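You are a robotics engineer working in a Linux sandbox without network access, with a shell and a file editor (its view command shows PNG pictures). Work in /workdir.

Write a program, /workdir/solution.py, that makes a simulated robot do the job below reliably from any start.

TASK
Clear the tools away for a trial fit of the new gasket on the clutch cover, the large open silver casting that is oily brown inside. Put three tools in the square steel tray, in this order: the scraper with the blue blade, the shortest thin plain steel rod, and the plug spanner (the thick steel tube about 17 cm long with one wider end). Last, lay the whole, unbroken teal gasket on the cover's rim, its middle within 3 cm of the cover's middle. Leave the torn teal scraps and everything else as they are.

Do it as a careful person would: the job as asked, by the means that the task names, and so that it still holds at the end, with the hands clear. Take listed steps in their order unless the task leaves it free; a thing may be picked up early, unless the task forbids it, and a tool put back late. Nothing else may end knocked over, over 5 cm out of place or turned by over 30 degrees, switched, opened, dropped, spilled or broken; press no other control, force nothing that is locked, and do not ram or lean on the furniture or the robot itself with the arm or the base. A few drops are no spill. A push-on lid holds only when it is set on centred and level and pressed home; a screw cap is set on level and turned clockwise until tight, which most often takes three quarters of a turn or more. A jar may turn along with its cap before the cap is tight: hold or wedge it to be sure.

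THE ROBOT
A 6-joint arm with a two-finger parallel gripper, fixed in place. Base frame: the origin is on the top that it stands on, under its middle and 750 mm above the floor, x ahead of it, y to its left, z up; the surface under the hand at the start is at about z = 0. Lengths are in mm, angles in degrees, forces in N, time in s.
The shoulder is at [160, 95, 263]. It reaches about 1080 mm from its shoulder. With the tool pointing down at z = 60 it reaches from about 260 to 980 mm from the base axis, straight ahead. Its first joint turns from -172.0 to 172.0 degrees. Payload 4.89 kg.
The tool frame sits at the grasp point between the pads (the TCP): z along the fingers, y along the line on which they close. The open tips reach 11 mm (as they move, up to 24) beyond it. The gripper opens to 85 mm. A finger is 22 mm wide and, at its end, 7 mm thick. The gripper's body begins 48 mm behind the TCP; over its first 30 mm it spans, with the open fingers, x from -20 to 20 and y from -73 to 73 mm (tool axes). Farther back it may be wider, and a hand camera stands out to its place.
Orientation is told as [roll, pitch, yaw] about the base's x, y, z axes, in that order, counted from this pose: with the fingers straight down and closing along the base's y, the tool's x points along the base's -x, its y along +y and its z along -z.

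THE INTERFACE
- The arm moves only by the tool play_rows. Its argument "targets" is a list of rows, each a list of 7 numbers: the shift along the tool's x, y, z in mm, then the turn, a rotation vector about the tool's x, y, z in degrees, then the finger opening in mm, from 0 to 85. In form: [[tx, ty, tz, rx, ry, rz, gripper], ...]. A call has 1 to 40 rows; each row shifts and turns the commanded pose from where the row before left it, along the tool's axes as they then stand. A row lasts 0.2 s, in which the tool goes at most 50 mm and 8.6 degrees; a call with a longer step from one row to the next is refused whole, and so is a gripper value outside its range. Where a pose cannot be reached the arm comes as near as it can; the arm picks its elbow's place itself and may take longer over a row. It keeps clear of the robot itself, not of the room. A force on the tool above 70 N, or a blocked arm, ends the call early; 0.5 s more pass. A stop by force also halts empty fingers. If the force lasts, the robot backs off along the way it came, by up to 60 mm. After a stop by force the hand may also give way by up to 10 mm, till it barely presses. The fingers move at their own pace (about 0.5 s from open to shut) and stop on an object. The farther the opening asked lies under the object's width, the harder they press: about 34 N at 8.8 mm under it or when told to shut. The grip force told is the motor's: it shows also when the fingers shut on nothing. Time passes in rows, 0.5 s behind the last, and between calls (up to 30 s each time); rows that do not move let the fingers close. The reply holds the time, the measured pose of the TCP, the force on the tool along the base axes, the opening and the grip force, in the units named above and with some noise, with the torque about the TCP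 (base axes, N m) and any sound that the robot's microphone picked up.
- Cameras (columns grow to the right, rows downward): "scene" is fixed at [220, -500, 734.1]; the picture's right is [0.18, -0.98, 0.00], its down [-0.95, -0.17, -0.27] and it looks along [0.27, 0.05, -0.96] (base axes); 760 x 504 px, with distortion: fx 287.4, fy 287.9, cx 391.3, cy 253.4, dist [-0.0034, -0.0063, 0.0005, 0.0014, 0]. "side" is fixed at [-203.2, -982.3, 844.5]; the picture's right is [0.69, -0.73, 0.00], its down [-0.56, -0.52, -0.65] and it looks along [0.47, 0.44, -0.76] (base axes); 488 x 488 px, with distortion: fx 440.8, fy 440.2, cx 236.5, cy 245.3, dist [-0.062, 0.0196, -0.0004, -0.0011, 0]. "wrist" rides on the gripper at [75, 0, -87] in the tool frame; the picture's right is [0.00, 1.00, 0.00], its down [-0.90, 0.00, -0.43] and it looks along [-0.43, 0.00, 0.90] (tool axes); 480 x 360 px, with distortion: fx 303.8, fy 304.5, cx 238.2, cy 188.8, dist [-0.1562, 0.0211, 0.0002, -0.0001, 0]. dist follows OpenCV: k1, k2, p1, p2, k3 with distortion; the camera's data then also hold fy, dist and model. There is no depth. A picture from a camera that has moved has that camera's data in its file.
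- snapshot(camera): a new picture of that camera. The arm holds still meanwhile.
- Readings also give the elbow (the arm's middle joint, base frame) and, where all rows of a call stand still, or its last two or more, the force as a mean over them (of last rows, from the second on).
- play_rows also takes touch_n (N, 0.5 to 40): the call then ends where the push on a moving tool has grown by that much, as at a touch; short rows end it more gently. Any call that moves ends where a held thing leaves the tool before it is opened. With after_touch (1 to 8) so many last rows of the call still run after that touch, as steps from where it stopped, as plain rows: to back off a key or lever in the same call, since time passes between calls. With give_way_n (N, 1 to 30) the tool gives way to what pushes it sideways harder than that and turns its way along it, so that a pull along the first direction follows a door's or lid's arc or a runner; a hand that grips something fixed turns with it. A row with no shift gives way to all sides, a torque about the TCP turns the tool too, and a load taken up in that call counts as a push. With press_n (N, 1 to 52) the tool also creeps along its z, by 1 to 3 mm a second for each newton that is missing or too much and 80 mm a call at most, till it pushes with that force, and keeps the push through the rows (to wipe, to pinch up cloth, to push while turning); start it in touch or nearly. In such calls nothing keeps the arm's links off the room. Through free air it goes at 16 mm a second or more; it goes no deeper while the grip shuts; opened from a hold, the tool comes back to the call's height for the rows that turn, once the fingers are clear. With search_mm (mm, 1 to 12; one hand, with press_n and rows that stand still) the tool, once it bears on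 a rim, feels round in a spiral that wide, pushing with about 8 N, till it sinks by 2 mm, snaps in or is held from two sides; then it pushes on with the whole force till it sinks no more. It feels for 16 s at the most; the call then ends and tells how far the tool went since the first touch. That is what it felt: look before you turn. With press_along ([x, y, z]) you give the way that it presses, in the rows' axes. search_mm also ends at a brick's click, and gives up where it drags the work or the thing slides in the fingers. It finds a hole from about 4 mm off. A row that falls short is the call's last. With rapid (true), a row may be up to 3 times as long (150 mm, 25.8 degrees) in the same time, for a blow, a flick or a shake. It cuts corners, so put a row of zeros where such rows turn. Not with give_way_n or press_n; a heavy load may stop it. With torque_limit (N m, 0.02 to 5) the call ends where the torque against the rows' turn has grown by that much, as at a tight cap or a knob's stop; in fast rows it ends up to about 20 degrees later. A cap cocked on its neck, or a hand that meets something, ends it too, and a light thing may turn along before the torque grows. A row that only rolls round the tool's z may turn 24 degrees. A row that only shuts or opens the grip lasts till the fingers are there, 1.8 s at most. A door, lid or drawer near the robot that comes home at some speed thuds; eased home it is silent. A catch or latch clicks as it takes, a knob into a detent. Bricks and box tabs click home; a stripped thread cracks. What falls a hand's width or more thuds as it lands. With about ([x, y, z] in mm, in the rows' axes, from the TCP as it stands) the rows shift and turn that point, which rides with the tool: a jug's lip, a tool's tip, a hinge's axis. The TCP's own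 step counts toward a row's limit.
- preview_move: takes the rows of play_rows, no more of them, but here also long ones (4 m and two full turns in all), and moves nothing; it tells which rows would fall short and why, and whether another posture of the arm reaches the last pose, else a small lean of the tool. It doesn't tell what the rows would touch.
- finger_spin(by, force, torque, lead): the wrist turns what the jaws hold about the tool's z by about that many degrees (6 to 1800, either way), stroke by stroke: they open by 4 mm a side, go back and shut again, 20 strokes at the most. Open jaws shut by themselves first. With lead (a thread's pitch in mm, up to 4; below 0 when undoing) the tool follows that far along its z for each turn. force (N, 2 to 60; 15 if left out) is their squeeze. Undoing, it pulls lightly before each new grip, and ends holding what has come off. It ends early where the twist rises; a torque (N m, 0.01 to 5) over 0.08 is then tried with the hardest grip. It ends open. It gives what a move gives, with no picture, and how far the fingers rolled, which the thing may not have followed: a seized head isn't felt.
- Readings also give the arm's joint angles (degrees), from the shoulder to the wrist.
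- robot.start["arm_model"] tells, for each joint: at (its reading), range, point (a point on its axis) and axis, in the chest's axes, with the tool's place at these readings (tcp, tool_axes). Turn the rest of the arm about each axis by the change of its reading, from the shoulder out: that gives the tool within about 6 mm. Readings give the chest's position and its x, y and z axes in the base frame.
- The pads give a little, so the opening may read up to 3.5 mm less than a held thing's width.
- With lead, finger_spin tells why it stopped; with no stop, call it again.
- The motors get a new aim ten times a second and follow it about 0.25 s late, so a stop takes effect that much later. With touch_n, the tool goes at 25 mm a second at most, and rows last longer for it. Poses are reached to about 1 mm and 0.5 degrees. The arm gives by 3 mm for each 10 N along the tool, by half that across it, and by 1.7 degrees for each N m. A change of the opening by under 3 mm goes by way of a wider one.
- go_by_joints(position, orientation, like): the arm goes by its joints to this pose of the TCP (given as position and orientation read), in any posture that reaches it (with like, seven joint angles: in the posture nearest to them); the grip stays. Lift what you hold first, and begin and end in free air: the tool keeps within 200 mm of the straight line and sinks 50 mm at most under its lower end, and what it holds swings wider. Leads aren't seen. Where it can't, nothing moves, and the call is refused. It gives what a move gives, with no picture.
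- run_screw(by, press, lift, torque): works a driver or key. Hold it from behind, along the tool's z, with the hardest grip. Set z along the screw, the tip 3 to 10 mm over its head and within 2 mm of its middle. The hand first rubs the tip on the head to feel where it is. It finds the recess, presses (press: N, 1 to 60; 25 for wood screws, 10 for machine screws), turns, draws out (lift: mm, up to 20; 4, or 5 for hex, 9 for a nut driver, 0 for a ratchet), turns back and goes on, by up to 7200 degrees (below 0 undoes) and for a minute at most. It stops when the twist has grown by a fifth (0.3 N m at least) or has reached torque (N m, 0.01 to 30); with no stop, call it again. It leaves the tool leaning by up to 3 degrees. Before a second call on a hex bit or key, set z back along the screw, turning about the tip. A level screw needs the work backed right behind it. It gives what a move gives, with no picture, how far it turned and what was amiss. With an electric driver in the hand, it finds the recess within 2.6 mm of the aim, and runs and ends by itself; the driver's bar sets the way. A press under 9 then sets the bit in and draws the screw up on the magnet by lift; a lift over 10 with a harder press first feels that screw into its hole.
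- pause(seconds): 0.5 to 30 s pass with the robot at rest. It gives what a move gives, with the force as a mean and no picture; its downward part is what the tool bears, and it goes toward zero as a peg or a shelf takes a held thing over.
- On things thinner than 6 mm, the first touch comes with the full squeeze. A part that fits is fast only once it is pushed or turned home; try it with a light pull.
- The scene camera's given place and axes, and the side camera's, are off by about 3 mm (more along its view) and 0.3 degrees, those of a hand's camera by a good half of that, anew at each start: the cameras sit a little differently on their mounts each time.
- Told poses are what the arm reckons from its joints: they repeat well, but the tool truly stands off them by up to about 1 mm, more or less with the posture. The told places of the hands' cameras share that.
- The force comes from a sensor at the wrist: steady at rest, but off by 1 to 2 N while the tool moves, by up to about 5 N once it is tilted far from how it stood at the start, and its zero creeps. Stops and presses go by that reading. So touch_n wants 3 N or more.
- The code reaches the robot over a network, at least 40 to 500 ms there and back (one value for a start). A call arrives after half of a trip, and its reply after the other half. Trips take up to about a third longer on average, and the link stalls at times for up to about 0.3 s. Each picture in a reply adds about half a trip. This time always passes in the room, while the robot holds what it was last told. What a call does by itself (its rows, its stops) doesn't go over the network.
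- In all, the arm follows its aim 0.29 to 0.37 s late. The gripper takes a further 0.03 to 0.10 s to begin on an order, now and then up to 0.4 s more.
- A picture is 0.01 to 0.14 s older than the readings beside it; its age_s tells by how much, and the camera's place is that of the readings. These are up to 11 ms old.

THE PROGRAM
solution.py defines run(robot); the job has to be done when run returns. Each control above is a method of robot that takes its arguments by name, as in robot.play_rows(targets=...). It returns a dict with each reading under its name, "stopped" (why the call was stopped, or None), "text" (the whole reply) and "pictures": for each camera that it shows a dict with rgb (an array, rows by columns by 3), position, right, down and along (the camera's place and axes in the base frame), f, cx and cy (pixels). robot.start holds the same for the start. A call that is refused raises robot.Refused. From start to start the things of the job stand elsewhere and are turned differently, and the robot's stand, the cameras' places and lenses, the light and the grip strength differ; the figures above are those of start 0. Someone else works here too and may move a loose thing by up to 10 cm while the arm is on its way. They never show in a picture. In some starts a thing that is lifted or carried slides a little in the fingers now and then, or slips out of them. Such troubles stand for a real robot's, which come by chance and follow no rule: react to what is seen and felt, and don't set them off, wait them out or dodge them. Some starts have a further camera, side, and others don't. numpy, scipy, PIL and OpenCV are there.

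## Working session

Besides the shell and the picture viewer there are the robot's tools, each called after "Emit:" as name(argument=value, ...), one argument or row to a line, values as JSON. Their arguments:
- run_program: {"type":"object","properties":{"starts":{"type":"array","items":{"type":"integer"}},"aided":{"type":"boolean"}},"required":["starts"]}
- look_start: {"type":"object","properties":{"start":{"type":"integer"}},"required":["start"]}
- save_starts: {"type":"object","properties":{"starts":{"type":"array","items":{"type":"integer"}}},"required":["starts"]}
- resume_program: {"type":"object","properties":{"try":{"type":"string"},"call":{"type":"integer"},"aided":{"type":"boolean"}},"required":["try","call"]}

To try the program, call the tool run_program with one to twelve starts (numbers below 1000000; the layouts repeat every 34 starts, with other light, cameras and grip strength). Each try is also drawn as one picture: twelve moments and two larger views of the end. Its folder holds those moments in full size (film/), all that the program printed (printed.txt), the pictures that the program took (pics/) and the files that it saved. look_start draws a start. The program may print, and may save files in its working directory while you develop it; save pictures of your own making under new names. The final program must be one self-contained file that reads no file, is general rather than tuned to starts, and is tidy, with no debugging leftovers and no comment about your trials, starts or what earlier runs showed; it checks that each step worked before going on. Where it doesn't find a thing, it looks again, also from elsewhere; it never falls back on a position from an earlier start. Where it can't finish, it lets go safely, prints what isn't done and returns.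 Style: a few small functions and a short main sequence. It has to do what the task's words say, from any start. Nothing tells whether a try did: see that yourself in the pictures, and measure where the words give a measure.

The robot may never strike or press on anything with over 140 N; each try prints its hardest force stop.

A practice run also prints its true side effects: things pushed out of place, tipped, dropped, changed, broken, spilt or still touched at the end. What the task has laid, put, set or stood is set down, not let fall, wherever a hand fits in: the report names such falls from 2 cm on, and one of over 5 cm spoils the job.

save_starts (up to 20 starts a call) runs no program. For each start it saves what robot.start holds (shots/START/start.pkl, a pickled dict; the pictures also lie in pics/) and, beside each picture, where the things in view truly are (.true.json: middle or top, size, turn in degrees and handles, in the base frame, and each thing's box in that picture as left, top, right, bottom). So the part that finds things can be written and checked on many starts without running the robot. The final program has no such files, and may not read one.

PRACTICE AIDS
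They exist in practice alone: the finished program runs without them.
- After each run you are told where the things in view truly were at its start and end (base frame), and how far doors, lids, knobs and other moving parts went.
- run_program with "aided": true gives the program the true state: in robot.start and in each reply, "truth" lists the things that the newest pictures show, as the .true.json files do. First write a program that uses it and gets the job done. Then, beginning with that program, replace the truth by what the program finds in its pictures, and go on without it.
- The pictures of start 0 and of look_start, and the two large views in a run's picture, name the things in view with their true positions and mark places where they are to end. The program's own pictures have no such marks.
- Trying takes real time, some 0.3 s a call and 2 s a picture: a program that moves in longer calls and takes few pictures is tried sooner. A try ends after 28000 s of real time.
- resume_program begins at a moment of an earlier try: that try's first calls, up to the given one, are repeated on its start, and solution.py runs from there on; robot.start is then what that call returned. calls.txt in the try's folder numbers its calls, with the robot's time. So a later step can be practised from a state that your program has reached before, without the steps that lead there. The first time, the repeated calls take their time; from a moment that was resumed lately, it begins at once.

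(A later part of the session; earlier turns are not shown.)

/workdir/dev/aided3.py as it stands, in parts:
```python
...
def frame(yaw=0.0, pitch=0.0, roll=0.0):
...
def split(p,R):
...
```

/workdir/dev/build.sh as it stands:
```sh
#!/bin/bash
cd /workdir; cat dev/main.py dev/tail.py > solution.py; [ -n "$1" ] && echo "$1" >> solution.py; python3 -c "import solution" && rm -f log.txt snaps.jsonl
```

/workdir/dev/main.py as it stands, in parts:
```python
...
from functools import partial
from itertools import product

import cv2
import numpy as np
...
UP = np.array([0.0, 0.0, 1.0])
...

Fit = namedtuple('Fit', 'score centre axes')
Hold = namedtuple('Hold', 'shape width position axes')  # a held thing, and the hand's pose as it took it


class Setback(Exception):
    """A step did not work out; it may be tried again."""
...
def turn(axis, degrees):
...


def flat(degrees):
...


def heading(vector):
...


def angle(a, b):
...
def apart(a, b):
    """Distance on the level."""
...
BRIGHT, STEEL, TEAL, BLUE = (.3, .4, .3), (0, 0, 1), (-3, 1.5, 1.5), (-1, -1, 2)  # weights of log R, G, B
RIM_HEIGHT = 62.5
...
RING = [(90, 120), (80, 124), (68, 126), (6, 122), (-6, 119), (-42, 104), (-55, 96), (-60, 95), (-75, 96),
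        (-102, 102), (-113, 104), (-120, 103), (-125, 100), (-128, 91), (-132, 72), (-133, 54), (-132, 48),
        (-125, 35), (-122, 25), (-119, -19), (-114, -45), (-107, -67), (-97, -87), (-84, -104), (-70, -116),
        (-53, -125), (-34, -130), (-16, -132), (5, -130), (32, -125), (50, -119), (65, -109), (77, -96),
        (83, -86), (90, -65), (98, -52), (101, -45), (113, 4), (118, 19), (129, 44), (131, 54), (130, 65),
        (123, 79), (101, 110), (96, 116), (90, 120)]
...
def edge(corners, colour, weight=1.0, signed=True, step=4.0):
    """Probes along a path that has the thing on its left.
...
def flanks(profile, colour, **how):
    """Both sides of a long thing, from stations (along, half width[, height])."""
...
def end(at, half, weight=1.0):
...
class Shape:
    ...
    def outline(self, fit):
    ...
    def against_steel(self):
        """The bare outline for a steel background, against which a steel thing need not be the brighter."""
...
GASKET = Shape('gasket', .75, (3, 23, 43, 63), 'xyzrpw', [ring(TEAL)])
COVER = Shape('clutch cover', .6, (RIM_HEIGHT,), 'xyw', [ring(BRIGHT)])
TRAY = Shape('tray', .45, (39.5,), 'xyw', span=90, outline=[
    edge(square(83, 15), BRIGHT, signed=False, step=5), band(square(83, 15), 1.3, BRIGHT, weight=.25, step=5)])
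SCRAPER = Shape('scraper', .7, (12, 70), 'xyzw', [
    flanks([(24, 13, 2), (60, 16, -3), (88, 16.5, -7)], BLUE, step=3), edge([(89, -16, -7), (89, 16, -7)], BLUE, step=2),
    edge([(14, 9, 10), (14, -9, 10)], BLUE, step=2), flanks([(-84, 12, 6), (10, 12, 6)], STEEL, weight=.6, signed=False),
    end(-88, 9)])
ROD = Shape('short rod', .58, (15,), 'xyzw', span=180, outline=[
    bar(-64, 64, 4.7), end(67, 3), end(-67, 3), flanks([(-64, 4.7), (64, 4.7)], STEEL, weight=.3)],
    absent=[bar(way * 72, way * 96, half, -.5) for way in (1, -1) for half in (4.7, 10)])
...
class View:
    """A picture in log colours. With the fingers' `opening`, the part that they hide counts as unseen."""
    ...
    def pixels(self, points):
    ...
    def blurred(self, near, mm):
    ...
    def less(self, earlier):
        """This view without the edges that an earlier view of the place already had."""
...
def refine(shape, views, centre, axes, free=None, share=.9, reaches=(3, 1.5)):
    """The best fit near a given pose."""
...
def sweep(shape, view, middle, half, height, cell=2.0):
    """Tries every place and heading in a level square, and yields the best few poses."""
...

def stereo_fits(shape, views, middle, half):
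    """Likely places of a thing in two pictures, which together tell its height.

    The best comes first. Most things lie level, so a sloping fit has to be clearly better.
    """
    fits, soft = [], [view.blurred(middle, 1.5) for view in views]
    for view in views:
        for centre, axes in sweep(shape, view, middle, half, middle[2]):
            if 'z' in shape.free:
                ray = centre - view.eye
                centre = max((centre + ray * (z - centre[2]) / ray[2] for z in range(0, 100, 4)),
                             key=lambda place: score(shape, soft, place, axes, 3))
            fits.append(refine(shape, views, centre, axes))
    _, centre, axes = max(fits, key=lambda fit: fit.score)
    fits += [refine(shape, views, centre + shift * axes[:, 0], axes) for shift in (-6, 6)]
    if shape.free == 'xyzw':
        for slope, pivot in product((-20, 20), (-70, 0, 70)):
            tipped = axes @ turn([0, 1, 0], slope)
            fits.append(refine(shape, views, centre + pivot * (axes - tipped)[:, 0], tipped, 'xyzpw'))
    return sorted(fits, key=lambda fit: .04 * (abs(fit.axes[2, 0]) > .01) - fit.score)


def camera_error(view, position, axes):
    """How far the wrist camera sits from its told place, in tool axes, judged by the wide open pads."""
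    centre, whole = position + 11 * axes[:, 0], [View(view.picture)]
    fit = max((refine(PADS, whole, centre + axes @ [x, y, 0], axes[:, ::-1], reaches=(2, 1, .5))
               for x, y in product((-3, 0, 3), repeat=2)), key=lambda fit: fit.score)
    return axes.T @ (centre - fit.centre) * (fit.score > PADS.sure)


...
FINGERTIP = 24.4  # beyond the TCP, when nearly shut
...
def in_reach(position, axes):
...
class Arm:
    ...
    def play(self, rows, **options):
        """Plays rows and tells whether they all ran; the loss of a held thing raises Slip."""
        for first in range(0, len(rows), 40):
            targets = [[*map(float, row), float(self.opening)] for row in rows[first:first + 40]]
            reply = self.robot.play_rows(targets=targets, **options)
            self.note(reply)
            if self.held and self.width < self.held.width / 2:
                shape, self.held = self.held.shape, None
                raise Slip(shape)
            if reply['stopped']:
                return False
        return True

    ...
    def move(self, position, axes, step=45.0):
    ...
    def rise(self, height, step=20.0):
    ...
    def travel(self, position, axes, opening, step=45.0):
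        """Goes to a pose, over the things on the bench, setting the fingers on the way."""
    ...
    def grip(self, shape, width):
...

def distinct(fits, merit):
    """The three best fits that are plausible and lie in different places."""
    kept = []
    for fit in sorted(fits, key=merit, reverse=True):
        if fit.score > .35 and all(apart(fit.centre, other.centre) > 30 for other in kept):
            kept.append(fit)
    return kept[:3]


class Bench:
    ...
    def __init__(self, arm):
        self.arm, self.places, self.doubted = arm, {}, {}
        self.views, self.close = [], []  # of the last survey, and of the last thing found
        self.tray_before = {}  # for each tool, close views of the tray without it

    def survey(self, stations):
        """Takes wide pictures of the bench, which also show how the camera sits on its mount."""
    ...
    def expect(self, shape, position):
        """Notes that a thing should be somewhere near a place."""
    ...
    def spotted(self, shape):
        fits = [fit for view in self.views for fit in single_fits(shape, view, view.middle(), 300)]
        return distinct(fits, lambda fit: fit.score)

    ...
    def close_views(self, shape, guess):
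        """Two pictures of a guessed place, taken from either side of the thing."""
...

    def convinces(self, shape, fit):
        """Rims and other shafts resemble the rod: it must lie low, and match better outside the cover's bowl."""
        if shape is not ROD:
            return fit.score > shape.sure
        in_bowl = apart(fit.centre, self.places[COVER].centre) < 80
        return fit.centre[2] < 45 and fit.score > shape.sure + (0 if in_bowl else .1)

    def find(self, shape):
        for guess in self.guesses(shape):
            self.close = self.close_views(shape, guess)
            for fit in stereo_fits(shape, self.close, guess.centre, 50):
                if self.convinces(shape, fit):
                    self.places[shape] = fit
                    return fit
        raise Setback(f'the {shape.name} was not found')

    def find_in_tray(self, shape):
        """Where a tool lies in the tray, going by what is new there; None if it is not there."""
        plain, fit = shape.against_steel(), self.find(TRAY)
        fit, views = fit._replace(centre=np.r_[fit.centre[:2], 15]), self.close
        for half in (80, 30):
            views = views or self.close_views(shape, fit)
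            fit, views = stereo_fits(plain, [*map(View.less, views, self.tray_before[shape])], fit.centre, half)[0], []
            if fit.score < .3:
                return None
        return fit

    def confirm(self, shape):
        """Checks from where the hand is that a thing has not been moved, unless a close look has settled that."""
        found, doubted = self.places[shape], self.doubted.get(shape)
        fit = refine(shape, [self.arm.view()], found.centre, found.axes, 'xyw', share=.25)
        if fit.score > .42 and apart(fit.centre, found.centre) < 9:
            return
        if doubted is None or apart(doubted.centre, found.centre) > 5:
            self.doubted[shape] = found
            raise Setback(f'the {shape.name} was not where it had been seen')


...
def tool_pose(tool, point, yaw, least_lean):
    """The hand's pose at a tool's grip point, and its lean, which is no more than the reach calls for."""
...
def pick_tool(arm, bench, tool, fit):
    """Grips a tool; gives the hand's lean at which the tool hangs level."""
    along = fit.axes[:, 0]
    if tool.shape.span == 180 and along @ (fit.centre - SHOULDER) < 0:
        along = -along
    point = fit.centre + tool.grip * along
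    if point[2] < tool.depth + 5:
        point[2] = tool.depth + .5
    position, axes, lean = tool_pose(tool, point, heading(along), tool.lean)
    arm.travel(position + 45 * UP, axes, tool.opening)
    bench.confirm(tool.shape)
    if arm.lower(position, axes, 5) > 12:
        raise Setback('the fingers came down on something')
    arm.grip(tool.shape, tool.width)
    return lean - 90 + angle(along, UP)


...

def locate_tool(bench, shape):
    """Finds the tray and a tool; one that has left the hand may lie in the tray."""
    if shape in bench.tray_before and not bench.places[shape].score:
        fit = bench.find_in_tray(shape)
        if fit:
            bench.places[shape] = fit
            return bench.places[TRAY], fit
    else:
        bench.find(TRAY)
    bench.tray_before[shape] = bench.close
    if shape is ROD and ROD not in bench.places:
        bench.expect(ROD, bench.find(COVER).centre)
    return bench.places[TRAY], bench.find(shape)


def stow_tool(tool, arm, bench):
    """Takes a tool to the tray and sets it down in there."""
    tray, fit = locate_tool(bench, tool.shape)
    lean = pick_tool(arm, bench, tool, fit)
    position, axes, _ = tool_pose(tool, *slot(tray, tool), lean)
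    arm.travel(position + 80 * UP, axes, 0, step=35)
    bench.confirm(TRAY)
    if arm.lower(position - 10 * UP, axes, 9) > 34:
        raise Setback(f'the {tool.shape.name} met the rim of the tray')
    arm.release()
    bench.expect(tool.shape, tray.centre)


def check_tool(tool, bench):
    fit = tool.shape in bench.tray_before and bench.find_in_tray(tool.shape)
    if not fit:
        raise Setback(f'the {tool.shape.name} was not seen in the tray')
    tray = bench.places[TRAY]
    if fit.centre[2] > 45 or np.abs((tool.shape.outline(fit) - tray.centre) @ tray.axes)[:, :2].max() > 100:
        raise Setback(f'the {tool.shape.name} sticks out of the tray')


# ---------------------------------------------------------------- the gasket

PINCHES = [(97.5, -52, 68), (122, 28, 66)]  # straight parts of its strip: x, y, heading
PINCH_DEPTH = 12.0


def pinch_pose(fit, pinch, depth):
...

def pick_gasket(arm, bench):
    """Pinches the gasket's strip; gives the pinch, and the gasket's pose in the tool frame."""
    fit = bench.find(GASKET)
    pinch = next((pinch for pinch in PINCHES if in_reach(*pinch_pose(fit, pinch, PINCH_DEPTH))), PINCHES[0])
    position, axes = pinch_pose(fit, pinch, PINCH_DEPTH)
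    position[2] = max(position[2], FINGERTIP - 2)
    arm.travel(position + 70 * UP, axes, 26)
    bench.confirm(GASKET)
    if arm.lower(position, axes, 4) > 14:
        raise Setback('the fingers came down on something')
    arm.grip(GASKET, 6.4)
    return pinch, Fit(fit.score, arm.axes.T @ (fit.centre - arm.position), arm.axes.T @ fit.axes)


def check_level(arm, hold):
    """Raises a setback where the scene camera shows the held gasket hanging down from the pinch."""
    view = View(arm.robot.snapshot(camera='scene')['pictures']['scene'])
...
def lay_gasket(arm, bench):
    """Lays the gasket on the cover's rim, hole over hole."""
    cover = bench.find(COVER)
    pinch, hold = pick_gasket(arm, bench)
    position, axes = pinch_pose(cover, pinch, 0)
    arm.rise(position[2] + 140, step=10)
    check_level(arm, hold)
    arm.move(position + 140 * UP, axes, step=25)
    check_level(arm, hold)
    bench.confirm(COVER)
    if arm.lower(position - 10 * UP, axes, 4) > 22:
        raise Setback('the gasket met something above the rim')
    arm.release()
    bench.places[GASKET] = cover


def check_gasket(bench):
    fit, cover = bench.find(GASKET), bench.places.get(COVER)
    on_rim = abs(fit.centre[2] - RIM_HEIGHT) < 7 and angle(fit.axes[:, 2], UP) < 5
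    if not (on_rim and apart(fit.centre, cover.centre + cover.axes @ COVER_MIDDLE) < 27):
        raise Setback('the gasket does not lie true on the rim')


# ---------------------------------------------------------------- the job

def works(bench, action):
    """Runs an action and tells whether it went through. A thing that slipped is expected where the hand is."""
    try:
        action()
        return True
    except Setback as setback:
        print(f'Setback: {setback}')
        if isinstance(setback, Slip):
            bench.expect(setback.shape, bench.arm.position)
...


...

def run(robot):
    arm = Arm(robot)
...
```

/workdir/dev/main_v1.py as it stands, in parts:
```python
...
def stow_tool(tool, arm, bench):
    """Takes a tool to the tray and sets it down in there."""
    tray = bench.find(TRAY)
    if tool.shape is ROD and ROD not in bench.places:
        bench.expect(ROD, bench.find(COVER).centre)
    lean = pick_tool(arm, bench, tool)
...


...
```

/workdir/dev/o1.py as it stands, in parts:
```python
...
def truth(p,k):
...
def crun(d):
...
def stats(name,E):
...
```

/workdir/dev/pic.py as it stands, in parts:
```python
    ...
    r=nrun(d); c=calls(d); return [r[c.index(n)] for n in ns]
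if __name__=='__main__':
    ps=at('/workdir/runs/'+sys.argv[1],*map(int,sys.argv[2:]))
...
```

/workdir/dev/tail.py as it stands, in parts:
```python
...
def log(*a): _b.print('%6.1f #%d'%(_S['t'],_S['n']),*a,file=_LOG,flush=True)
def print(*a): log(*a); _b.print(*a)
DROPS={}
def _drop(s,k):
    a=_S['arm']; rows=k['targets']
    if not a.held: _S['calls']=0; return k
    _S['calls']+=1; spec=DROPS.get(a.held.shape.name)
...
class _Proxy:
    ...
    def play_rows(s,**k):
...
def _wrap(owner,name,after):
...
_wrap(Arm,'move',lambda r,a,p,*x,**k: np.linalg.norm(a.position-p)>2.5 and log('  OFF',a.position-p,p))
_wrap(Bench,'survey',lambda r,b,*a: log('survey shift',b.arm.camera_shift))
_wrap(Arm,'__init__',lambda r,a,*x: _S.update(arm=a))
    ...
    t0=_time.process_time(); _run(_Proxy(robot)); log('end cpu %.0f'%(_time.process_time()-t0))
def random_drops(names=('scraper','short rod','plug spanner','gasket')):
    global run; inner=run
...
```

```bash
cd /workdir && python3 - <<'E'
s=open('dev/main.py').read()
def rep(a,b,n=1):
    global s
    assert s.count(a)==n,(a,s.count(a)); s=s.replace(a,b)
def between(x,y,new):
    global s
    a=s.index(x); b=s.index(y,a); s=s[:a]+new+s[b:]
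between("    def find_in_tray(","    def confirm(",'''    def find_in_tray(self, shape):
        """Where a tool lies in or on the tray, going by what is new there; None if it is not there."""
        def newcomer(views, middle, half):
            return stereo_fits(shape.against_steel(), [*map(View.less, views, self.tray_before[shape])], middle, half)[0]

        middle = np.r_[self.find(TRAY).centre[:2], 15]
        fit = newcomer(self.close, middle, 100)
        if fit.score > .3:
            self.places[shape] = max(fit, newcomer(self.close_views(shape, fit), fit.centre, 30), key=merit)
            return self.places[shape]

    def was_near(self, shape, other, distance):
        return shape in self.places and apart(self.places[shape].centre, self.places[other].centre) < distance

''')
rep("Fit = namedtuple('Fit', 'score centre axes')\n","Fit = namedtuple('Fit', 'score centre axes')\nmerit = attrgetter('score')\n")
rep("from itertools import product\n","from itertools import product\nfrom operator import attrgetter\n")
s=s.replace("key=lambda fit: fit.score)","key=merit)").replace("distinct(fits, lambda fit: fit.score)","distinct(fits, merit)")
rep("def distinct(fits, merit):","def distinct(fits, rank):"); rep("sorted(fits, key=merit, reverse=True)","sorted(fits, key=rank, reverse=True)")
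between("def locate_tool(","def stow_tool(",'''def locate_tool(bench, shape):
    """Finds a tool. The rod is looked for in the cover first, and a tool that came near the tray, in the tray."""
    if bench.was_near(shape, TRAY, 250):
        return bench.find_in_tray(shape) or bench.find(shape)
    bench.tray_before[shape] = bench.close
    if shape is ROD and ROD not in bench.places:
        bench.expect(ROD, bench.find(COVER).centre)
    return bench.find(shape)


''')
rep('''    tray, fit = locate_tool(bench, tool.shape)
    lean = pick_tool(arm, bench, tool, fit)
''','''    tray = bench.find(TRAY)
    lean = pick_tool(arm, bench, tool, locate_tool(bench, tool.shape))
''')
between("def check_tool(","# ---------------------------------------------------------------- the gasket",'''def check_tool(tool, bench):
    fit, tray = bench.find_in_tray(tool.shape), bench.places[TRAY]
    if not fit or np.abs((fit.centre - tray.centre) @ tray.axes)[:2].max() > 58:
        raise Setback(f'the {tool.shape.name} does not lie in the tray')


''')
rep('''    position, axes, lean = tool_pose(tool, point, heading(along), tool.lean)
''','''    slope = 90 - angle(along, UP)
    position, axes, lean = tool_pose(tool, point, heading(along), tool.lean + slope)
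''')
rep("    return lean - 90 + angle(along, UP)\n","    return lean - slope\n")
rep("PINCHES = [(97.5, -52, 68), (122, 28, 66)]","PINCHES = [(97.5, -52, 68), (-3, -130.8, 5.5), (-119.7, -8, -86)]")
between("def pick_gasket(","    arm.travel(position + 70 * UP, axes, 26)",'''def floor_under(point, cover):
    """How low the fingertips may go at a point: near the cover's rim they would take it along."""
    near_rim = np.linalg.norm((COVER.outline(cover) - point)[:, :2], axis=1).min() < 20
    return RIM_HEIGHT if near_rim else -2.0


def pick_gasket(arm, bench, cover):
    """Pinches the gasket's strip; gives the pinch, and the gasket's pose in the tool frame."""
    def drawbacks(pinch):
        pose = pinch_pose(fit, pinch, PINCH_DEPTH)
        return not in_reach(*pose), floor_under(pose[0], cover), bench.missed.count(pinch)

    fit = bench.find(GASKET)
    pinch = min(PINCHES, key=drawbacks)
    position, axes = pinch_pose(fit, pinch, PINCH_DEPTH)
    position[2] = max(position[2], floor_under(position, cover) + FINGERTIP)
''')
rep('''    bench.confirm(GASKET)
''','''    bench.confirm(GASKET)
    bench.missed.append(pinch)
''')
rep('''    arm.grip(GASKET, 6.4)
    return pinch, Fit(fit.score, arm.axes.T @ (fit.centre - arm.position), arm.axes.T @ fit.axes)
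''','''    arm.grip(GASKET, 6.4)
    hold = Fit(fit.score, arm.axes.T @ (fit.centre - arm.position), arm.axes.T @ fit.axes)
    arm.rise(CARRY_HEIGHT, step=10)
    bench.missed.pop()
    return pinch, hold
''')
rep("PINCH_DEPTH = 12.0\n","PINCH_DEPTH = 12.0\nCARRY_HEIGHT = 227.0\n")
rep('''    cover = bench.find(COVER)
    pinch, hold = pick_gasket(arm, bench)
    position, axes = pinch_pose(cover, pinch, 0)
    arm.rise(position[2] + 140, step=10)
    check_level(arm, hold)
    arm.move(position + 140 * UP, axes, step=25)
''','''    covered = bench.was_near(GASKET, COVER, 200)  # then the gasket could be mistaken for the rim
    cover = bench.places[COVER] if covered else bench.find(COVER)
    pinch, hold = pick_gasket(arm, bench, cover)
    position, axes = pinch_pose(cover, pinch, 0)
    check_level(arm, hold)
    arm.move(np.r_[position[:2], CARRY_HEIGHT], axes, step=25)
''')
rep("bench.places.get(COVER)","bench.places[COVER]")
rep("        self.tray_before = {}  # for each tool, close views of the tray without it\n","        self.tray_before = {}  # for each tool, close views of the tray without it\n        self.missed = []  # pinches of the gasket that did not lift it\n")
between("def works(","def run(",'''def setback_in(bench, action):
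    """Runs an action and gives the setback that ended it, if any. What slipped is expected where the hand is."""
    try:
        action()
    except Setback as setback:
        print(f'Setback: {setback}')
        if isinstance(setback, Slip):
            bench.expect(setback.shape, bench.arm.position)
        return setback


def persist(bench, action, check):
    """Tries an action a few times, freeing the hand after each; tells whether its check came to hold."""
    for _ in range(TRIES):
        setback = setback_in(bench, action)
        setback_in(bench, bench.arm.put_back)
        if (not setback or isinstance(setback, Slip)) and not setback_in(bench, check):
            return True
    return False


''')
rep("# ---------------------------------------------------------------- the job\n\n","# ---------------------------------------------------------------- the job\n\nTRIES = 7\n\n\n")
rep('''            reply = self.robot.play_rows(targets=targets, **options)
''','''            try:
                reply = self.robot.play_rows(targets=targets, **options)
            except self.robot.Refused as refusal:
                raise Setback(f'a move was refused: {refusal}') from refusal
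''')
open('dev/main.py','w').write(s)
t=open('dev/tail.py').read()
a=t.index("def random_drops(")
t=t[:a]+'''def random_drops(counts,seed=0):
    global run,TRIES; inner=run; TRIES=12
    def run(robot):
        rng=np.random.default_rng(int(robot.start['pictures']['wrist']['rgb'].sum())+seed)
        for n,c in counts.items():
            DROPS[n]=[(int(rng.choice([1,2,2,2,2,2] if n=='gasket' else [1,2,2,2,2,3])),rng.uniform(.05,.85 if i<c-1 else 1)) for i in range(c)]
        log(DROPS); inner(robot)
'''
t=t.replace("def _drop(s,k):\n    a=_S['arm']; rows=k['targets']\n    if not a.held: _S['calls']=0; return k","def _drop(s,k):\n    a=_S['arm']; rows=k['targets']\n    if not a.held: _S['calls']=0; return k")
t=t.replace("_wrap(Bench,'survey'","_wrap(G,'pick_gasket',lambda r,*a: log('  pinch',r[0]))\n_wrap(Bench,'survey'")
open('dev/tail.py','w').write(t)
E
dev/build.sh "random_drops({'scraper':1,'short rod':1,'plug spanner':1,'gasket':3})"; awk 'length>120{print FILENAME": "FNR": "length}' dev/main.py
```

```text
dev/main.py: 161: 121
dev/main.py: 162: 121
dev/main.py: 567: 121
```

Emit:
run_program(
  starts=[2,10,21],
  aided=true,
)

```text
start 2: the program ran to its end; ended at 408 s after 203 calls; force stops 0; side effects: new gasket was dropped, not set down; new cover gasket was let fall 15 cm into its place; picture: runs/018_start2/film.png
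truly, at the start (base frame, mm): blue plastic scraper middle [415.0, -194.0, 73.0], turned -45.0 degrees; steel soaking tray middle [350.0, -984.0, 20.0], turned 10.0 degrees; short steel bar middle [471.0, -129.0, 24.0], turned -49.0 degrees; long plug spanner middle [597.0, -486.0, 10.0], turned -45.0 degrees; new cover gasket middle [88.0, -457.0, 43.0], turned -45.0 degrees; clutch cover middle [454.0, -147.0, 31.0], turned -45.0 degrees; rubber mallet middle [92.0, -445.0, 29.0], turned -45.0 degrees; small nut middle [290.0, -497.0, 3.0], turned -35.0 degrees; gasket scrap middle [239.0, -172.0, 1.0], turned -45.0 degrees; clutch hub middle [436.0, -342.0, 16.0], turned -45.0 degrees; socket extension bar middle [418.0, -568.0, 13.0], turned -45.0 degrees
truly, at the end (base frame, mm): blue plastic scraper middle [344.0, -985.0, 15.0], turned -32.0 degrees; steel soaking tray middle [350.0, -984.0, 20.0], turned 10.0 degrees; short steel bar middle [371.0, -955.0, 9.0], turned -62.0 degrees; long plug spanner middle [379.0, -981.0, 25.0], turned 22.0 degrees; new cover gasket middle [459.0, -156.0, 63.0], turned -50.0 degrees; clutch cover middle [453.0, -147.0, 31.0], turned -45.0 degrees; folding footrest middle [604.0, -122.0, 303.0], turned to -0.0 degrees (shut 0.0, open 80.0); rear brake pedal middle [656.0, -247.0, 264.0], turned to -0.0 degrees (shut 0.0, open 11.0); clutch release lever middle [440.0, -15.0, 31.0], turned to -0.0 degrees (shut 0.0, open 35.0); gasket scrap middle [239.0, -172.0, 1.0], turned -45.0 degrees; clutch hub middle [436.0, -342.0, 16.0], turned -45.0 degrees; black breather cover middle [256.0, -28.0, 10.0], turned -45.0 degrees; torn gasket strip middle [359.0, 64.0, 1.0], turned -45.0 degrees
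truly, parts that move: folding footrest turns from 0 (shut) to 80 (open) degrees: -0 at the start, -0 to -0 on the way, -0 at the end; rear brake pedal turns from 0 (shut) to 11 (open) degrees: -0 at the start, -0 to -0 on the way, -0 at the end; clutch release lever turns from 0 (shut) to 35 (open) degrees: -0 at the start, -0 to -0 on the way, -0 at the end
Setback: the scraper slipped out of the fingers
Done: put the scraper in the tray
Setback: the short rod slipped out of the fingers
Setback: the short rod does not lie in the tray
Done: put the short rod in the tray
Setback: the plug spanner slipped out of the fingers
Setback: the plug spanner does not lie in the tray
Done: put the plug spanner in the tray
Setback: the gasket slipped out of the fingers
Setback: the gasket does not lie true on the rim
Setback: the gasket slipped out of the fingers
Setback: the gasket does not lie true on the rim
Setback: the gasket slipped out of the fingers
Done: lay the gasket on the cover

start 10: the program ran to its end; ended at 543 s after 284 calls; force stops 0; side effects: new gasket was dropped, not set down; new cover gasket was let fall 18 cm into its place; picture: runs/018_start10/film.png
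truly, at the start (base frame, mm): blue plastic scraper middle [416.0, -264.0, 73.0], turned -45.0 degrees; steel soaking tray middle [345.0, -973.0, 20.0], turned -8.0 degrees; short steel bar middle [471.0, -200.0, 24.0], turned -49.0 degrees; long plug spanner middle [597.0, -556.0, 10.0], turned -45.0 degrees; new cover gasket middle [88.0, -528.0, 43.0], turned -45.0 degrees; clutch cover middle [454.0, -218.0, 31.0], turned -45.0 degrees; folding footrest middle [604.0, -193.0, 303.0], turned to -0.0 degrees (shut 0.0, open 80.0); rear brake pedal middle [656.0, -317.0, 264.0], turned to -0.0 degrees (shut 0.0, open 11.0); clutch release lever middle [440.0, -85.0, 31.0], turned to -0.0 degrees (shut 0.0, open 35.0); clutch hub middle [436.0, -413.0, 16.0], turned -45.0 degrees; dried mud crumb middle [697.0, -225.0, 4.0], turned -45.0 degrees; dried mud crumb middle [674.0, -376.0, 3.0], turned 5.0 degrees; yellow oil pump gear middle [855.0, -335.0, 278.0], turned to 0.0 degrees (shut 0.0, open 360.0); orange drain basin middle [813.0, -246.0, 43.0], turned -45.0 degrees; gasket scrap middle [239.0, -242.0, 1.0], turned -45.0 degrees; T-handle socket wrench middle [575.0, -514.0, 7.0], turned -45.0 degrees
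truly, at the end (base frame, mm): blue plastic scraper middle [346.0, -975.0, 15.0], turned -52.0 degrees; steel soaking tray middle [345.0, -973.0, 20.0], turned -8.0 degrees; short steel bar middle [372.0, -953.0, 9.0], turned -79.0 degrees; long plug spanner middle [363.0, -975.0, 32.0], turned -48.0 degrees; new cover gasket middle [321.0, -374.0, 36.0], turned -47.0 degrees; clutch cover middle [454.0, -217.0, 31.0], turned -45.0 degrees; folding footrest middle [604.0, -193.0, 303.0], turned to -0.0 degrees (shut 0.0, open 80.0); rear brake pedal middle [656.0, -317.0, 264.0], turned to -0.0 degrees (shut 0.0, open 11.0); clutch release lever middle [440.0, -85.0, 31.0], turned to -0.0 degrees (shut 0.0, open 35.0); gasket scrap middle [239.0, -242.0, 1.0], turned -45.0 degrees; black breather cover middle [256.0, -99.0, 10.0], turned -45.0 degrees; clutch hub middle [433.0, -410.0, 16.0], turned -46.0 degrees; torn gasket strip middle [359.0, -7.0, 1.0], turned -45.0 degrees
truly, parts that move: folding footrest turns from 0 (shut) to 80 (open) degrees: -0 at the start, -0 to -0 on the way, -0 at the end; rear brake pedal turns from 0 (shut) to 11 (open) degrees: -0 at the start, -0 to -0 on the way, -0 at the end; clutch release lever turns from 0 (shut) to 35 (open) degrees: -0 at the start, -0 to -0 on the way, -0 at the end; yellow oil pump gear turns from 0 (shut) to 360 (open) degrees: 0 at the start, 0 to 0 on the way, 0 at the end; rear wheel turns from 0 (shut) to 360 (open) degrees: 0 at the start, 0 to 0 on the way, 0 at the end
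Setback: the scraper slipped out of the fingers
Setback: the scraper does not lie in the tray
Done: put the scraper in the tray
Setback: the short rod slipped out of the fingers
Done: put the short rod in the tray
Setback: the plug spanner slipped out of the fingers
Setback: the plug spanner does not lie in the tray
Setback: the plug spanner is out of reach
Done: put the plug spanner in the tray
Setback: the gasket slipped out of the fingers
Setback: the gasket does not lie true on the rim
Setback: the fingers did not close on the gasket
Setback: the gasket slipped out of the fingers
Setback: the gasket does not lie true on the rim
Setback: the fingers did not close on the gasket
Setback: the gasket slipped out of the fingers
Done: lay the gasket on the cover

start 21: the program ran to its end; ended at 501 s after 218 calls; force stops 0; side effects: new gasket was dropped, not set down; picture: runs/018_start21/film.png
truly, at the start (base frame, mm): blue plastic scraper middle [451.0, -229.0, 73.0], turned -45.0 degrees; steel soaking tray middle [156.0, -826.0, 20.0], turned 39.0 degrees; short steel bar middle [507.0, -164.0, 24.0], turned -49.0 degrees; long plug spanner middle [632.0, -521.0, 10.0], turned -45.0 degrees; new cover gasket middle [124.0, -493.0, 43.0], turned -45.0 degrees; clutch cover middle [489.0, -182.0, 31.0], turned -45.0 degrees; rubber mallet middle [127.0, -481.0, 29.0], turned -45.0 degrees; small nut middle [326.0, -533.0, 3.0], turned -35.0 degrees; socket extension bar middle [454.0, -603.0, 13.0], turned -45.0 degrees
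truly, at the end (base frame, mm): blue plastic scraper middle [158.0, -823.0, 15.0], turned -98.0 degrees; steel soaking tray middle [156.0, -826.0, 20.0], turned 39.0 degrees; short steel bar middle [144.0, -767.0, 27.0], turned -143.0 degrees; long plug spanner middle [139.0, -837.0, 33.0], turned 141.0 degrees; new cover gasket middle [498.0, -182.0, 63.0], turned -45.0 degrees; clutch cover middle [489.0, -182.0, 31.0], turned -45.0 degrees; folding footrest middle [639.0, -157.0, 303.0], turned to -0.0 degrees (shut 0.0, open 80.0); rear brake pedal middle [691.0, -282.0, 264.0], turned to -0.0 degrees (shut 0.0, open 11.0); clutch release lever middle [476.0, -50.0, 31.0], turned to -0.0 degrees (shut 0.0, open 35.0); gasket scrap middle [274.0, -207.0, 1.0], turned -45.0 degrees; black breather cover middle [292.0, -63.0, 10.0], turned -45.0 degrees; clutch hub middle [471.0, -377.0, 16.0], turned -45.0 degrees; torn gasket strip middle [394.0, 29.0, 1.0], turned -45.0 degrees
truly, parts that move: folding footrest turns from 0 (shut) to 80 (open) degrees: -0 at the start, -0 to -0 on the way, -0 at the end; clutch release lever turns from 0 (shut) to 35 (open) degrees: -0 at the start, -0 to -0 on the way, -0 at the end; rear brake pedal turns from 0 (shut) to 11 (open) degrees: -0 at the start, -0 to -0 on the way, -0 at the end
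Setback: the scraper slipped out of the fingers
Setback: the scraper does not lie in the tray
Done: put the scraper in the tray
Setback: the short rod slipped out of the fingers
Done: put the short rod in the tray
Setback: the plug spanner slipped out of the fingers
Setback: the plug spanner does not lie in the tray
Done: put the plug spanner in the tray
Setback: the gasket slipped out of the fingers
Setback: the gasket does not lie true on the rim
Setback: the gasket slipped out of the fingers
Setback: the gasket does not lie true on the rim
Setback: the gasket slipped out of the fingers
Setback: the gasket does not lie true on the rim
Done: lay the gasket on the cover
```

```bash
cd /workdir && sed -n '/Done: put the plug/,$p' runs/018_start10/log.txt | grep -v "stereo tray\|pose\|OFF\|confirm" | sed 's/others.*//' | cut -c8-130; cat > dev/o20.py <<'E'
from pic import *
def teal(vs,f):
    pts=f.centre+edge(RING,TEAL)[:,:3]@f.axes.T; out=[]
    for v in vs:
        u,w,seen=v.pixels(pts); c=cv2.remap(v.image,u[None],w[None],cv2.INTER_LINEAR)[0]@np.array(TEAL); out+=list(c[seen])
    return np.median(out),np.median(vs[0].image@np.array(TEAL))
def one(d):
    r=crun(d); o=[]
    for k,idx in (('cover',(35,36)),('gasket',(37,38))):
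        vs=[V(r[i]) for i in idx]; f=refine(GASKET,vs,*truth(r[idx[0]],k)); o+=[f.score,*teal(vs,f)]
    return o
if __name__=='__main__':
    O=np.array(Pool(2).map(one,GOOD)); stats('cover score,teal,ref | gasket',O); stats('diff',O[:,[1,4]]-O[:,[2,5]])
E
python3 dev/o20.py
```

```text
#179 Done: put the plug spanner in the tray
#183   stereo clutch cover s0.95 at [ 464.4 -211.8   62.5] yaw -44.8 tilt 0.0 ERR [-1.8  0.   0. ] 0.2 
#183   guesses [(0.96, 87, -527, 43), (0.84, 465, -212, 61), (0.41, 490, -233, 1)]
#187   stereo gasket s0.96 at [  87.1 -527.3   43.2] yaw -45.1 tilt 6.8 ERR [-1.1 -0.1  0.2] -0.1 
#190   lower gap 0.4 [ 118.4 -631.1   67.8] [-0.5, -0.4, -0.2]
#191   fingers 0 -> 6.5 40.8 [-0.4, -0.1, 0.2]
#192   pinch (97.5, -52, 68)
#193 DROP gasket row 18 of 33
#194 Setback: the gasket slipped out of the fingers
#196   guesses [(0.71, 292, -415, 29)]
#200   stereo gasket s0.90 at [ 293.1 -416.    26.9] yaw -46.1 tilt 12.1 ERR [-0.6 -0.6 -2.1] -0.1 
#200 Setback: the gasket does not lie true on the rim
#204   stereo clutch cover s0.95 at [ 464.5 -211.7   62.5] yaw -44.9 tilt 0.0 ERR [-1.9  0.2  0. ] 0.1 
#208   stereo gasket s0.90 at [ 293.2 -415.4   30.5] yaw -46.0 tilt 13.7 ERR [-0.9 -0.2  1.5] 0.0 
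#210   lower gap -0.4 [ 321.2 -522.    92. ] [-0.4, -0.3, -0.4]
#212   lower gap 5.4 [ 321.7 -522.6   27.8] [0.1, -0.6, 0.5]
#213   fingers 0 -> 0.0 32.5 [-0.4, -0.3, 1.6]
#214   fingers 26 -> 25.9 0.1 [0.0, 0.4, 1.3]
#214 Setback: the fingers did not close on the gasket
#219   stereo clutch cover s0.95 at [ 464.5 -211.6   62.5] yaw -44.8 tilt 0.0 ERR [-1.9  0.2  0. ] 0.2 
#223   stereo gasket s0.89 at [ 294.2 -411.    25.8] yaw -47.8 tilt 12.0 ERR [ 0.1  0.1 -3.2] 0.2 
#225   lower gap 0.0 [ 193.8 -495.9   92.4] [-0.2, 0.3, 0.1]
#227   lower gap 5.0 [ 193.8 -496.7   27.4] [-0.2, -0.4, 1.1]
#228   fingers 0 -> 6.0 40.5 [-0.3, -0.8, -0.3]
#229   pinch (-3, -130.8, 5.5)
#230 DROP gasket row 2 of 17
#231 Setback: the gasket slipped out of the fingers
#233   guesses [(0.82, 329, -371, 32), (0.39, 361, -366, 12)]
#237   stereo gasket s0.92 at [ 328.5 -369.5   36.2] yaw -43.0 tilt 15.0 ERR [-1.3  0.8  0.2] 0.0 
#237 Setback: the gasket does not lie true on the rim
#241   stereo clutch cover s0.94 at [ 464.3 -211.8   62.5] yaw -44.8 tilt 0.0 ERR [-1.9 -0.   0. ] 0.2 
#245   stereo gasket s0.92 at [ 328.6 -369.3   35.9] yaw -42.9 tilt 15.0 ERR [-1.4  0.9 -0.1] 0.1 
#247   lower gap 0.7 [ 236.7 -461.7   93.1] [0.1, -0.1, 0.9]
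#249   lower gap 5.2 [ 237.  -461.4   27.6] [-0.2, -0.7, 1.5]
#250   fingers 0 -> 0.0 33.8 [0.0, -0.3, 0.3]
#251   fingers 26 -> 25.9 0.1 [0.1, -0.2, 0.2]
#251 Setback: the fingers did not close on the gasket
#256   stereo clutch cover s0.94 at [ 464.3 -211.8   62.5] yaw -44.9 tilt 0.0 ERR [-1.9 -0.   0. ] 0.1 
#260   stereo gasket s0.92 at [ 328.4 -369.5   36. ] yaw -42.9 tilt 15.0 ERR [-1.4  0.7  0. ] 0.1 
#263   lower gap -0.6 [ 233.6 -297.4   51.8] [0.2, -0.3, 0.5]
#264   fingers 0 -> 6.0 40.6 [0.3, 0.0, 0.4]
#264 DROP gasket row 3 of 20
#265 Setback: the gasket slipped out of the fingers
#268   guesses [(0.78, 320, -372, 38)]
#272   stereo gasket s0.62 at [ 325.8 -366.2   39. ] yaw -53.7 tilt 9.4 ERR [-2.4  8.8  3. ] -6.7 
#280 survey shift [-0.9  1.   0.7]
#280   guesses [(0.81, 465, -212, 62), (0.59, 325, -373, 14), (0.38, 490, -234, 1)]
#284   stereo gasket s0.78 at [ 464.7 -211.8   62.1] yaw -45.1 tilt 0.3 ERR [-20.6 215.7  26.1] 1.9 
#284 Done: lay the gasket on the cover
#284 end cpu 86
cover score,teal,ref | gasket mean [ 0.9  -0.18 -0.49  0.97  0.76 -0.41] sd [0.02 0.11 0.11 0.   0.1  0.11] min [ 0.83 -0.39 -0.72  0.96  0.57 -0.62] max [ 0.92  0.03 -0.26  0.98  0.98 -0.18]
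diff mean [0.31 1.18] sd [0.02 0.03] min [0.28 1.13] max [0.36 1.22]
```

```bash
cd /workdir && python3 - <<'E'
s=open('dev/main.py').read()
def rep(a,b,n=1):
    global s
    assert s.count(a)==n,(a,s.count(a)); s=s.replace(a,b)
def between(x,y,new):
    global s
    a=s.index(x); b=s.index(y,a); s=s[:a]+new+s[b:]
rep("def stereo_fits(shape, views, middle, half):\n    \"\"\"Likely places of a thing in two pictures, which together tell its height.",
    "def stereo_fits(shape, views, guess, half):\n    \"\"\"Likely places of a thing around a guess, in two pictures that together tell its height.")
rep("    fits, soft = [], [view.blurred(middle, 1.5) for view in views]\n","    fits, soft = [refine(shape, views, guess.centre, guess.axes)], [view.blurred(guess.centre, 1.5) for view in views]\n")
rep("sweep(shape, view, middle, half, middle[2]):","sweep(shape, view, guess.centre, half, guess.centre[2]):")
rep("stereo_fits(shape, self.close, guess.centre, 50)","stereo_fits(shape, self.close, guess, 50)")
between("        def newcomer(","    def was_near(",'''        def newcomer(views, guess, half):
            changes = [view.less(earlier) for view, earlier in zip(views, self.tray_before[shape])]
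            return stereo_fits(shape.against_steel(), changes, guess, half)[0]

        tray = self.find(TRAY)
        fit = newcomer(self.close, tray._replace(centre=tray.centre - 25 * UP), 100)
        if fit.score > .3:
            self.places[shape] = max(fit, newcomer(self.close_views(shape, fit), fit, 30), key=merit)
            return self.places[shape]

''')
rep('''def camera_error(''','''def is_teal(views, fit):
    """Tells the gasket from the cover's rim, which has the same outline."""
    strip, tints = fit.centre + edge(RING, TEAL)[None, :, :3] @ fit.axes.T, []
    for view in views:
        u, v, seen = view.pixels(strip)
        tints.extend(cv2.remap(view.image, u, v, cv2.INTER_LINEAR)[seen] @ TEAL)
    return np.median(tints) > .3


def camera_error(''')
between("    def convinces(","    def find(self",'''    def convinces(self, shape, fit):
        """Rims and other shafts resemble the rod: it must lie low, and match better outside the cover's bowl."""
        if fit.score < shape.sure:
            return False
        if shape is ROD:
            return fit.centre[2] < 45 and (fit.score > ROD.sure + .1 or apart(fit.centre, self.places[COVER].centre) < 80)
        return shape not in (GASKET, COVER) or is_teal(self.close, fit) == (shape is GASKET)

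''')
between("def floor_under(","    arm.travel(position + 70 * UP, axes, 26)",'''def lack_of_room(position, cover):
    """How far a pinch must be raised to spare the bench, and the cover's rim, which it would take along."""
    near_rim = np.linalg.norm((COVER.outline(cover) - position)[:, :2], axis=1).min() < 20
    return max(0, (RIM_HEIGHT if near_rim else -2) + FINGERTIP - position[2])


def pick_gasket(arm, bench, cover):
    """Pinches the gasket's strip and lifts it; gives the pinch, and the gasket's pose in the tool frame."""
    def drawbacks(pinch):
        pose = pinch_pose(fit, pinch, PINCH_DEPTH)
        return not in_reach(*pose), lack_of_room(pose[0], cover) + 8 * bench.missed.count(pinch)

    fit = bench.find(GASKET)
    pinch = min(PINCHES, key=drawbacks)
    position, axes = pinch_pose(fit, pinch, PINCH_DEPTH)
    position[2] += lack_of_room(position, cover)
''')
open('dev/main.py','w').write(s)
E
cat > dev/o21.py <<'E'
from pic import *
import re
for d in sorted(glob.glob('/workdir/runs/01[6-8]_*')):
    last={}; drop=False
    for l in open(d+'/log.txt'):
        m=re.search(r'stereo (.*) s(\S+) at \[(.*?)\] yaw (\S+) tilt (\S+)',l)
        if m: last.setdefault(m[1],[]).append((float(m[2]),np.array(m[3].split(),float),float(m[4]),float(m[5])))
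        if 'DROP' in l: drop=True
        if 'fingers 0' in l: drop=False
        m=re.search(r'Done: put the (.*) in',l)
        if m:
            s,c,y,t=max(last[m[1]][-2:],key=lambda x:x[0]); _,ct,yt,_=last['tray'][-1]; A=turn(UP,yt); L=67 if 'rod' in m[1] else 89
            e=np.abs((c+np.outer([L,-L],flat(y))*np.cos(np.radians(t))-ct)@A)[:,:2].max()
            print(d[-11:],m[1][-3:],'drop' if drop else '    ','s%.2f ends %.0f centre %.0f z %.0f tilt %.0f'%(s,e,np.abs((c-ct)@A)[:2].max(),c[2],t),end=' | ' if 'spanner' not in m[1] else '\n')
E
python3 dev/o21.py | sed 's/| ...........//g'
```

```text
/016_start1 per      s0.94 ends 68 centre 5 z 15 tilt 1  rod      s0.88 ends 71 centre 24 z 9 tilt 1  ner      s0.63 ends 94 centre 22 z 18 tilt 0
017_start16 per      s0.93 ends 70 centre 6 z 11 tilt 1  rod      s0.83 ends 78 centre 32 z 2 tilt 2  per      s0.71 ends 75 centre 7 z 6 tilt 1  rod      s0.74 ends 83 centre 37 z 5 tilt 4  ner      s0.53 ends 102 centre 28 z 0 tilt 1
/017_start3 per      s0.95 ends 68 centre 5 z 16 tilt 1  rod      s0.89 ends 73 centre 26 z 11 tilt 0  ner      s0.62 ends 89 centre 25 z 25 tilt 2
/017_start9 per      s0.89 ends 71 centre 4 z 12 tilt 1  rod drop s0.88 ends 70 centre 23 z 6 tilt 3  per      s0.92 ends 65 centre 3 z 11 tilt 0  rod drop s0.92 ends 71 centre 24 z 9 tilt 0  ner      s0.54 ends 85 centre 10 z 32 tilt 0
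/018_start2 per drop s0.86 ends 69 centre 4 z 13 tilt 0  rod      s0.79 ends 77 centre 29 z -6 tilt 0  ner      s0.51 ends 79 centre 26 z 22 tilt 0
018_start21 per      s0.91 ends 66 centre 2 z 12 tilt 0  rod drop s0.49 ends 91 centre 51 z 10 tilt 0  ner      s0.51 ends 89 centre 17 z 26 tilt 0
```

```bash
cd /workdir && python3 - <<'E'
s=open('dev/main.py').read()
def rep(a,b,n=1):
    global s
    assert s.count(a)==n,(a,s.count(a)); s=s.replace(a,b)
rep('''    flanks([(24, 13, 2), (60, 16, -3), (88, 16.5, -7)], BLUE, step=3), edge([(89, -16, -7), (89, 16, -7)], BLUE, step=2),
    edge([(14, 9, 10), (14, -9, 10)], BLUE, step=2), flanks([(-84, 12, 6), (10, 12, 6)], STEEL, weight=.6, signed=False),
    end(-88, 9)])''','''    flanks([(24, 13, 2), (60, 16, -3), (88, 16.5, -7)], BLUE, step=3),
    edge([(89, -16, -7), (89, 16, -7)], BLUE, step=2), edge([(14, 9, 10), (14, -9, 10)], BLUE, step=2),
    flanks([(-84, 12, 6), (10, 12, 6)], STEEL, weight=.6, signed=False), end(-88, 9)])''')
rep('''            return fit.centre[2] < 45 and (fit.score > ROD.sure + .1 or apart(fit.centre, self.places[COVER].centre) < 80)
''','''            in_bowl = apart(fit.centre, self.places[COVER].centre) < 80
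            return fit.centre[2] < 45 and (in_bowl or fit.score > ROD.sure + .1)
''')
open('dev/main.py','w').write(s)
E
awk 'length>120{print FILENAME": "FNR": "length}' dev/main.py; dev/build.sh; cat > dev/summ.py <<'E'
import sys,glob,re,numpy as np
S={}
for d in sorted(glob.glob('/workdir/runs/%s_*'%sys.argv[1])):
    L=open(d+'/log.txt').read().splitlines(); first={}
    for l in L:
        m=re.search(r'stereo (.*) s(\S+) at',l)
        if m:
            first[m[1]]=first.get(m[1],0)+1; k=m[1]+(' check' if first[m[1]]>1 and m[1] not in('tray','clutch cover') else '')
            S.setdefault(k,[]).append(float(m[2]))
        m=re.search(r'confirm (.*) s(\S+) moved (\S+)',l)
        if m: S.setdefault('confirm '+m[1],[]).append(float(m[2])); S.setdefault('moved',[]).append(float(m[3]))
        if re.search('Setback|STOP|SHORT|Not done',l): print(d[-12:],l[:140])
for k,v in S.items(): print('%s %.2f/%.2f/%.2f'%(k,min(v),np.median(v),max(v)),end='; ')
E
```

```text
(no output)
```

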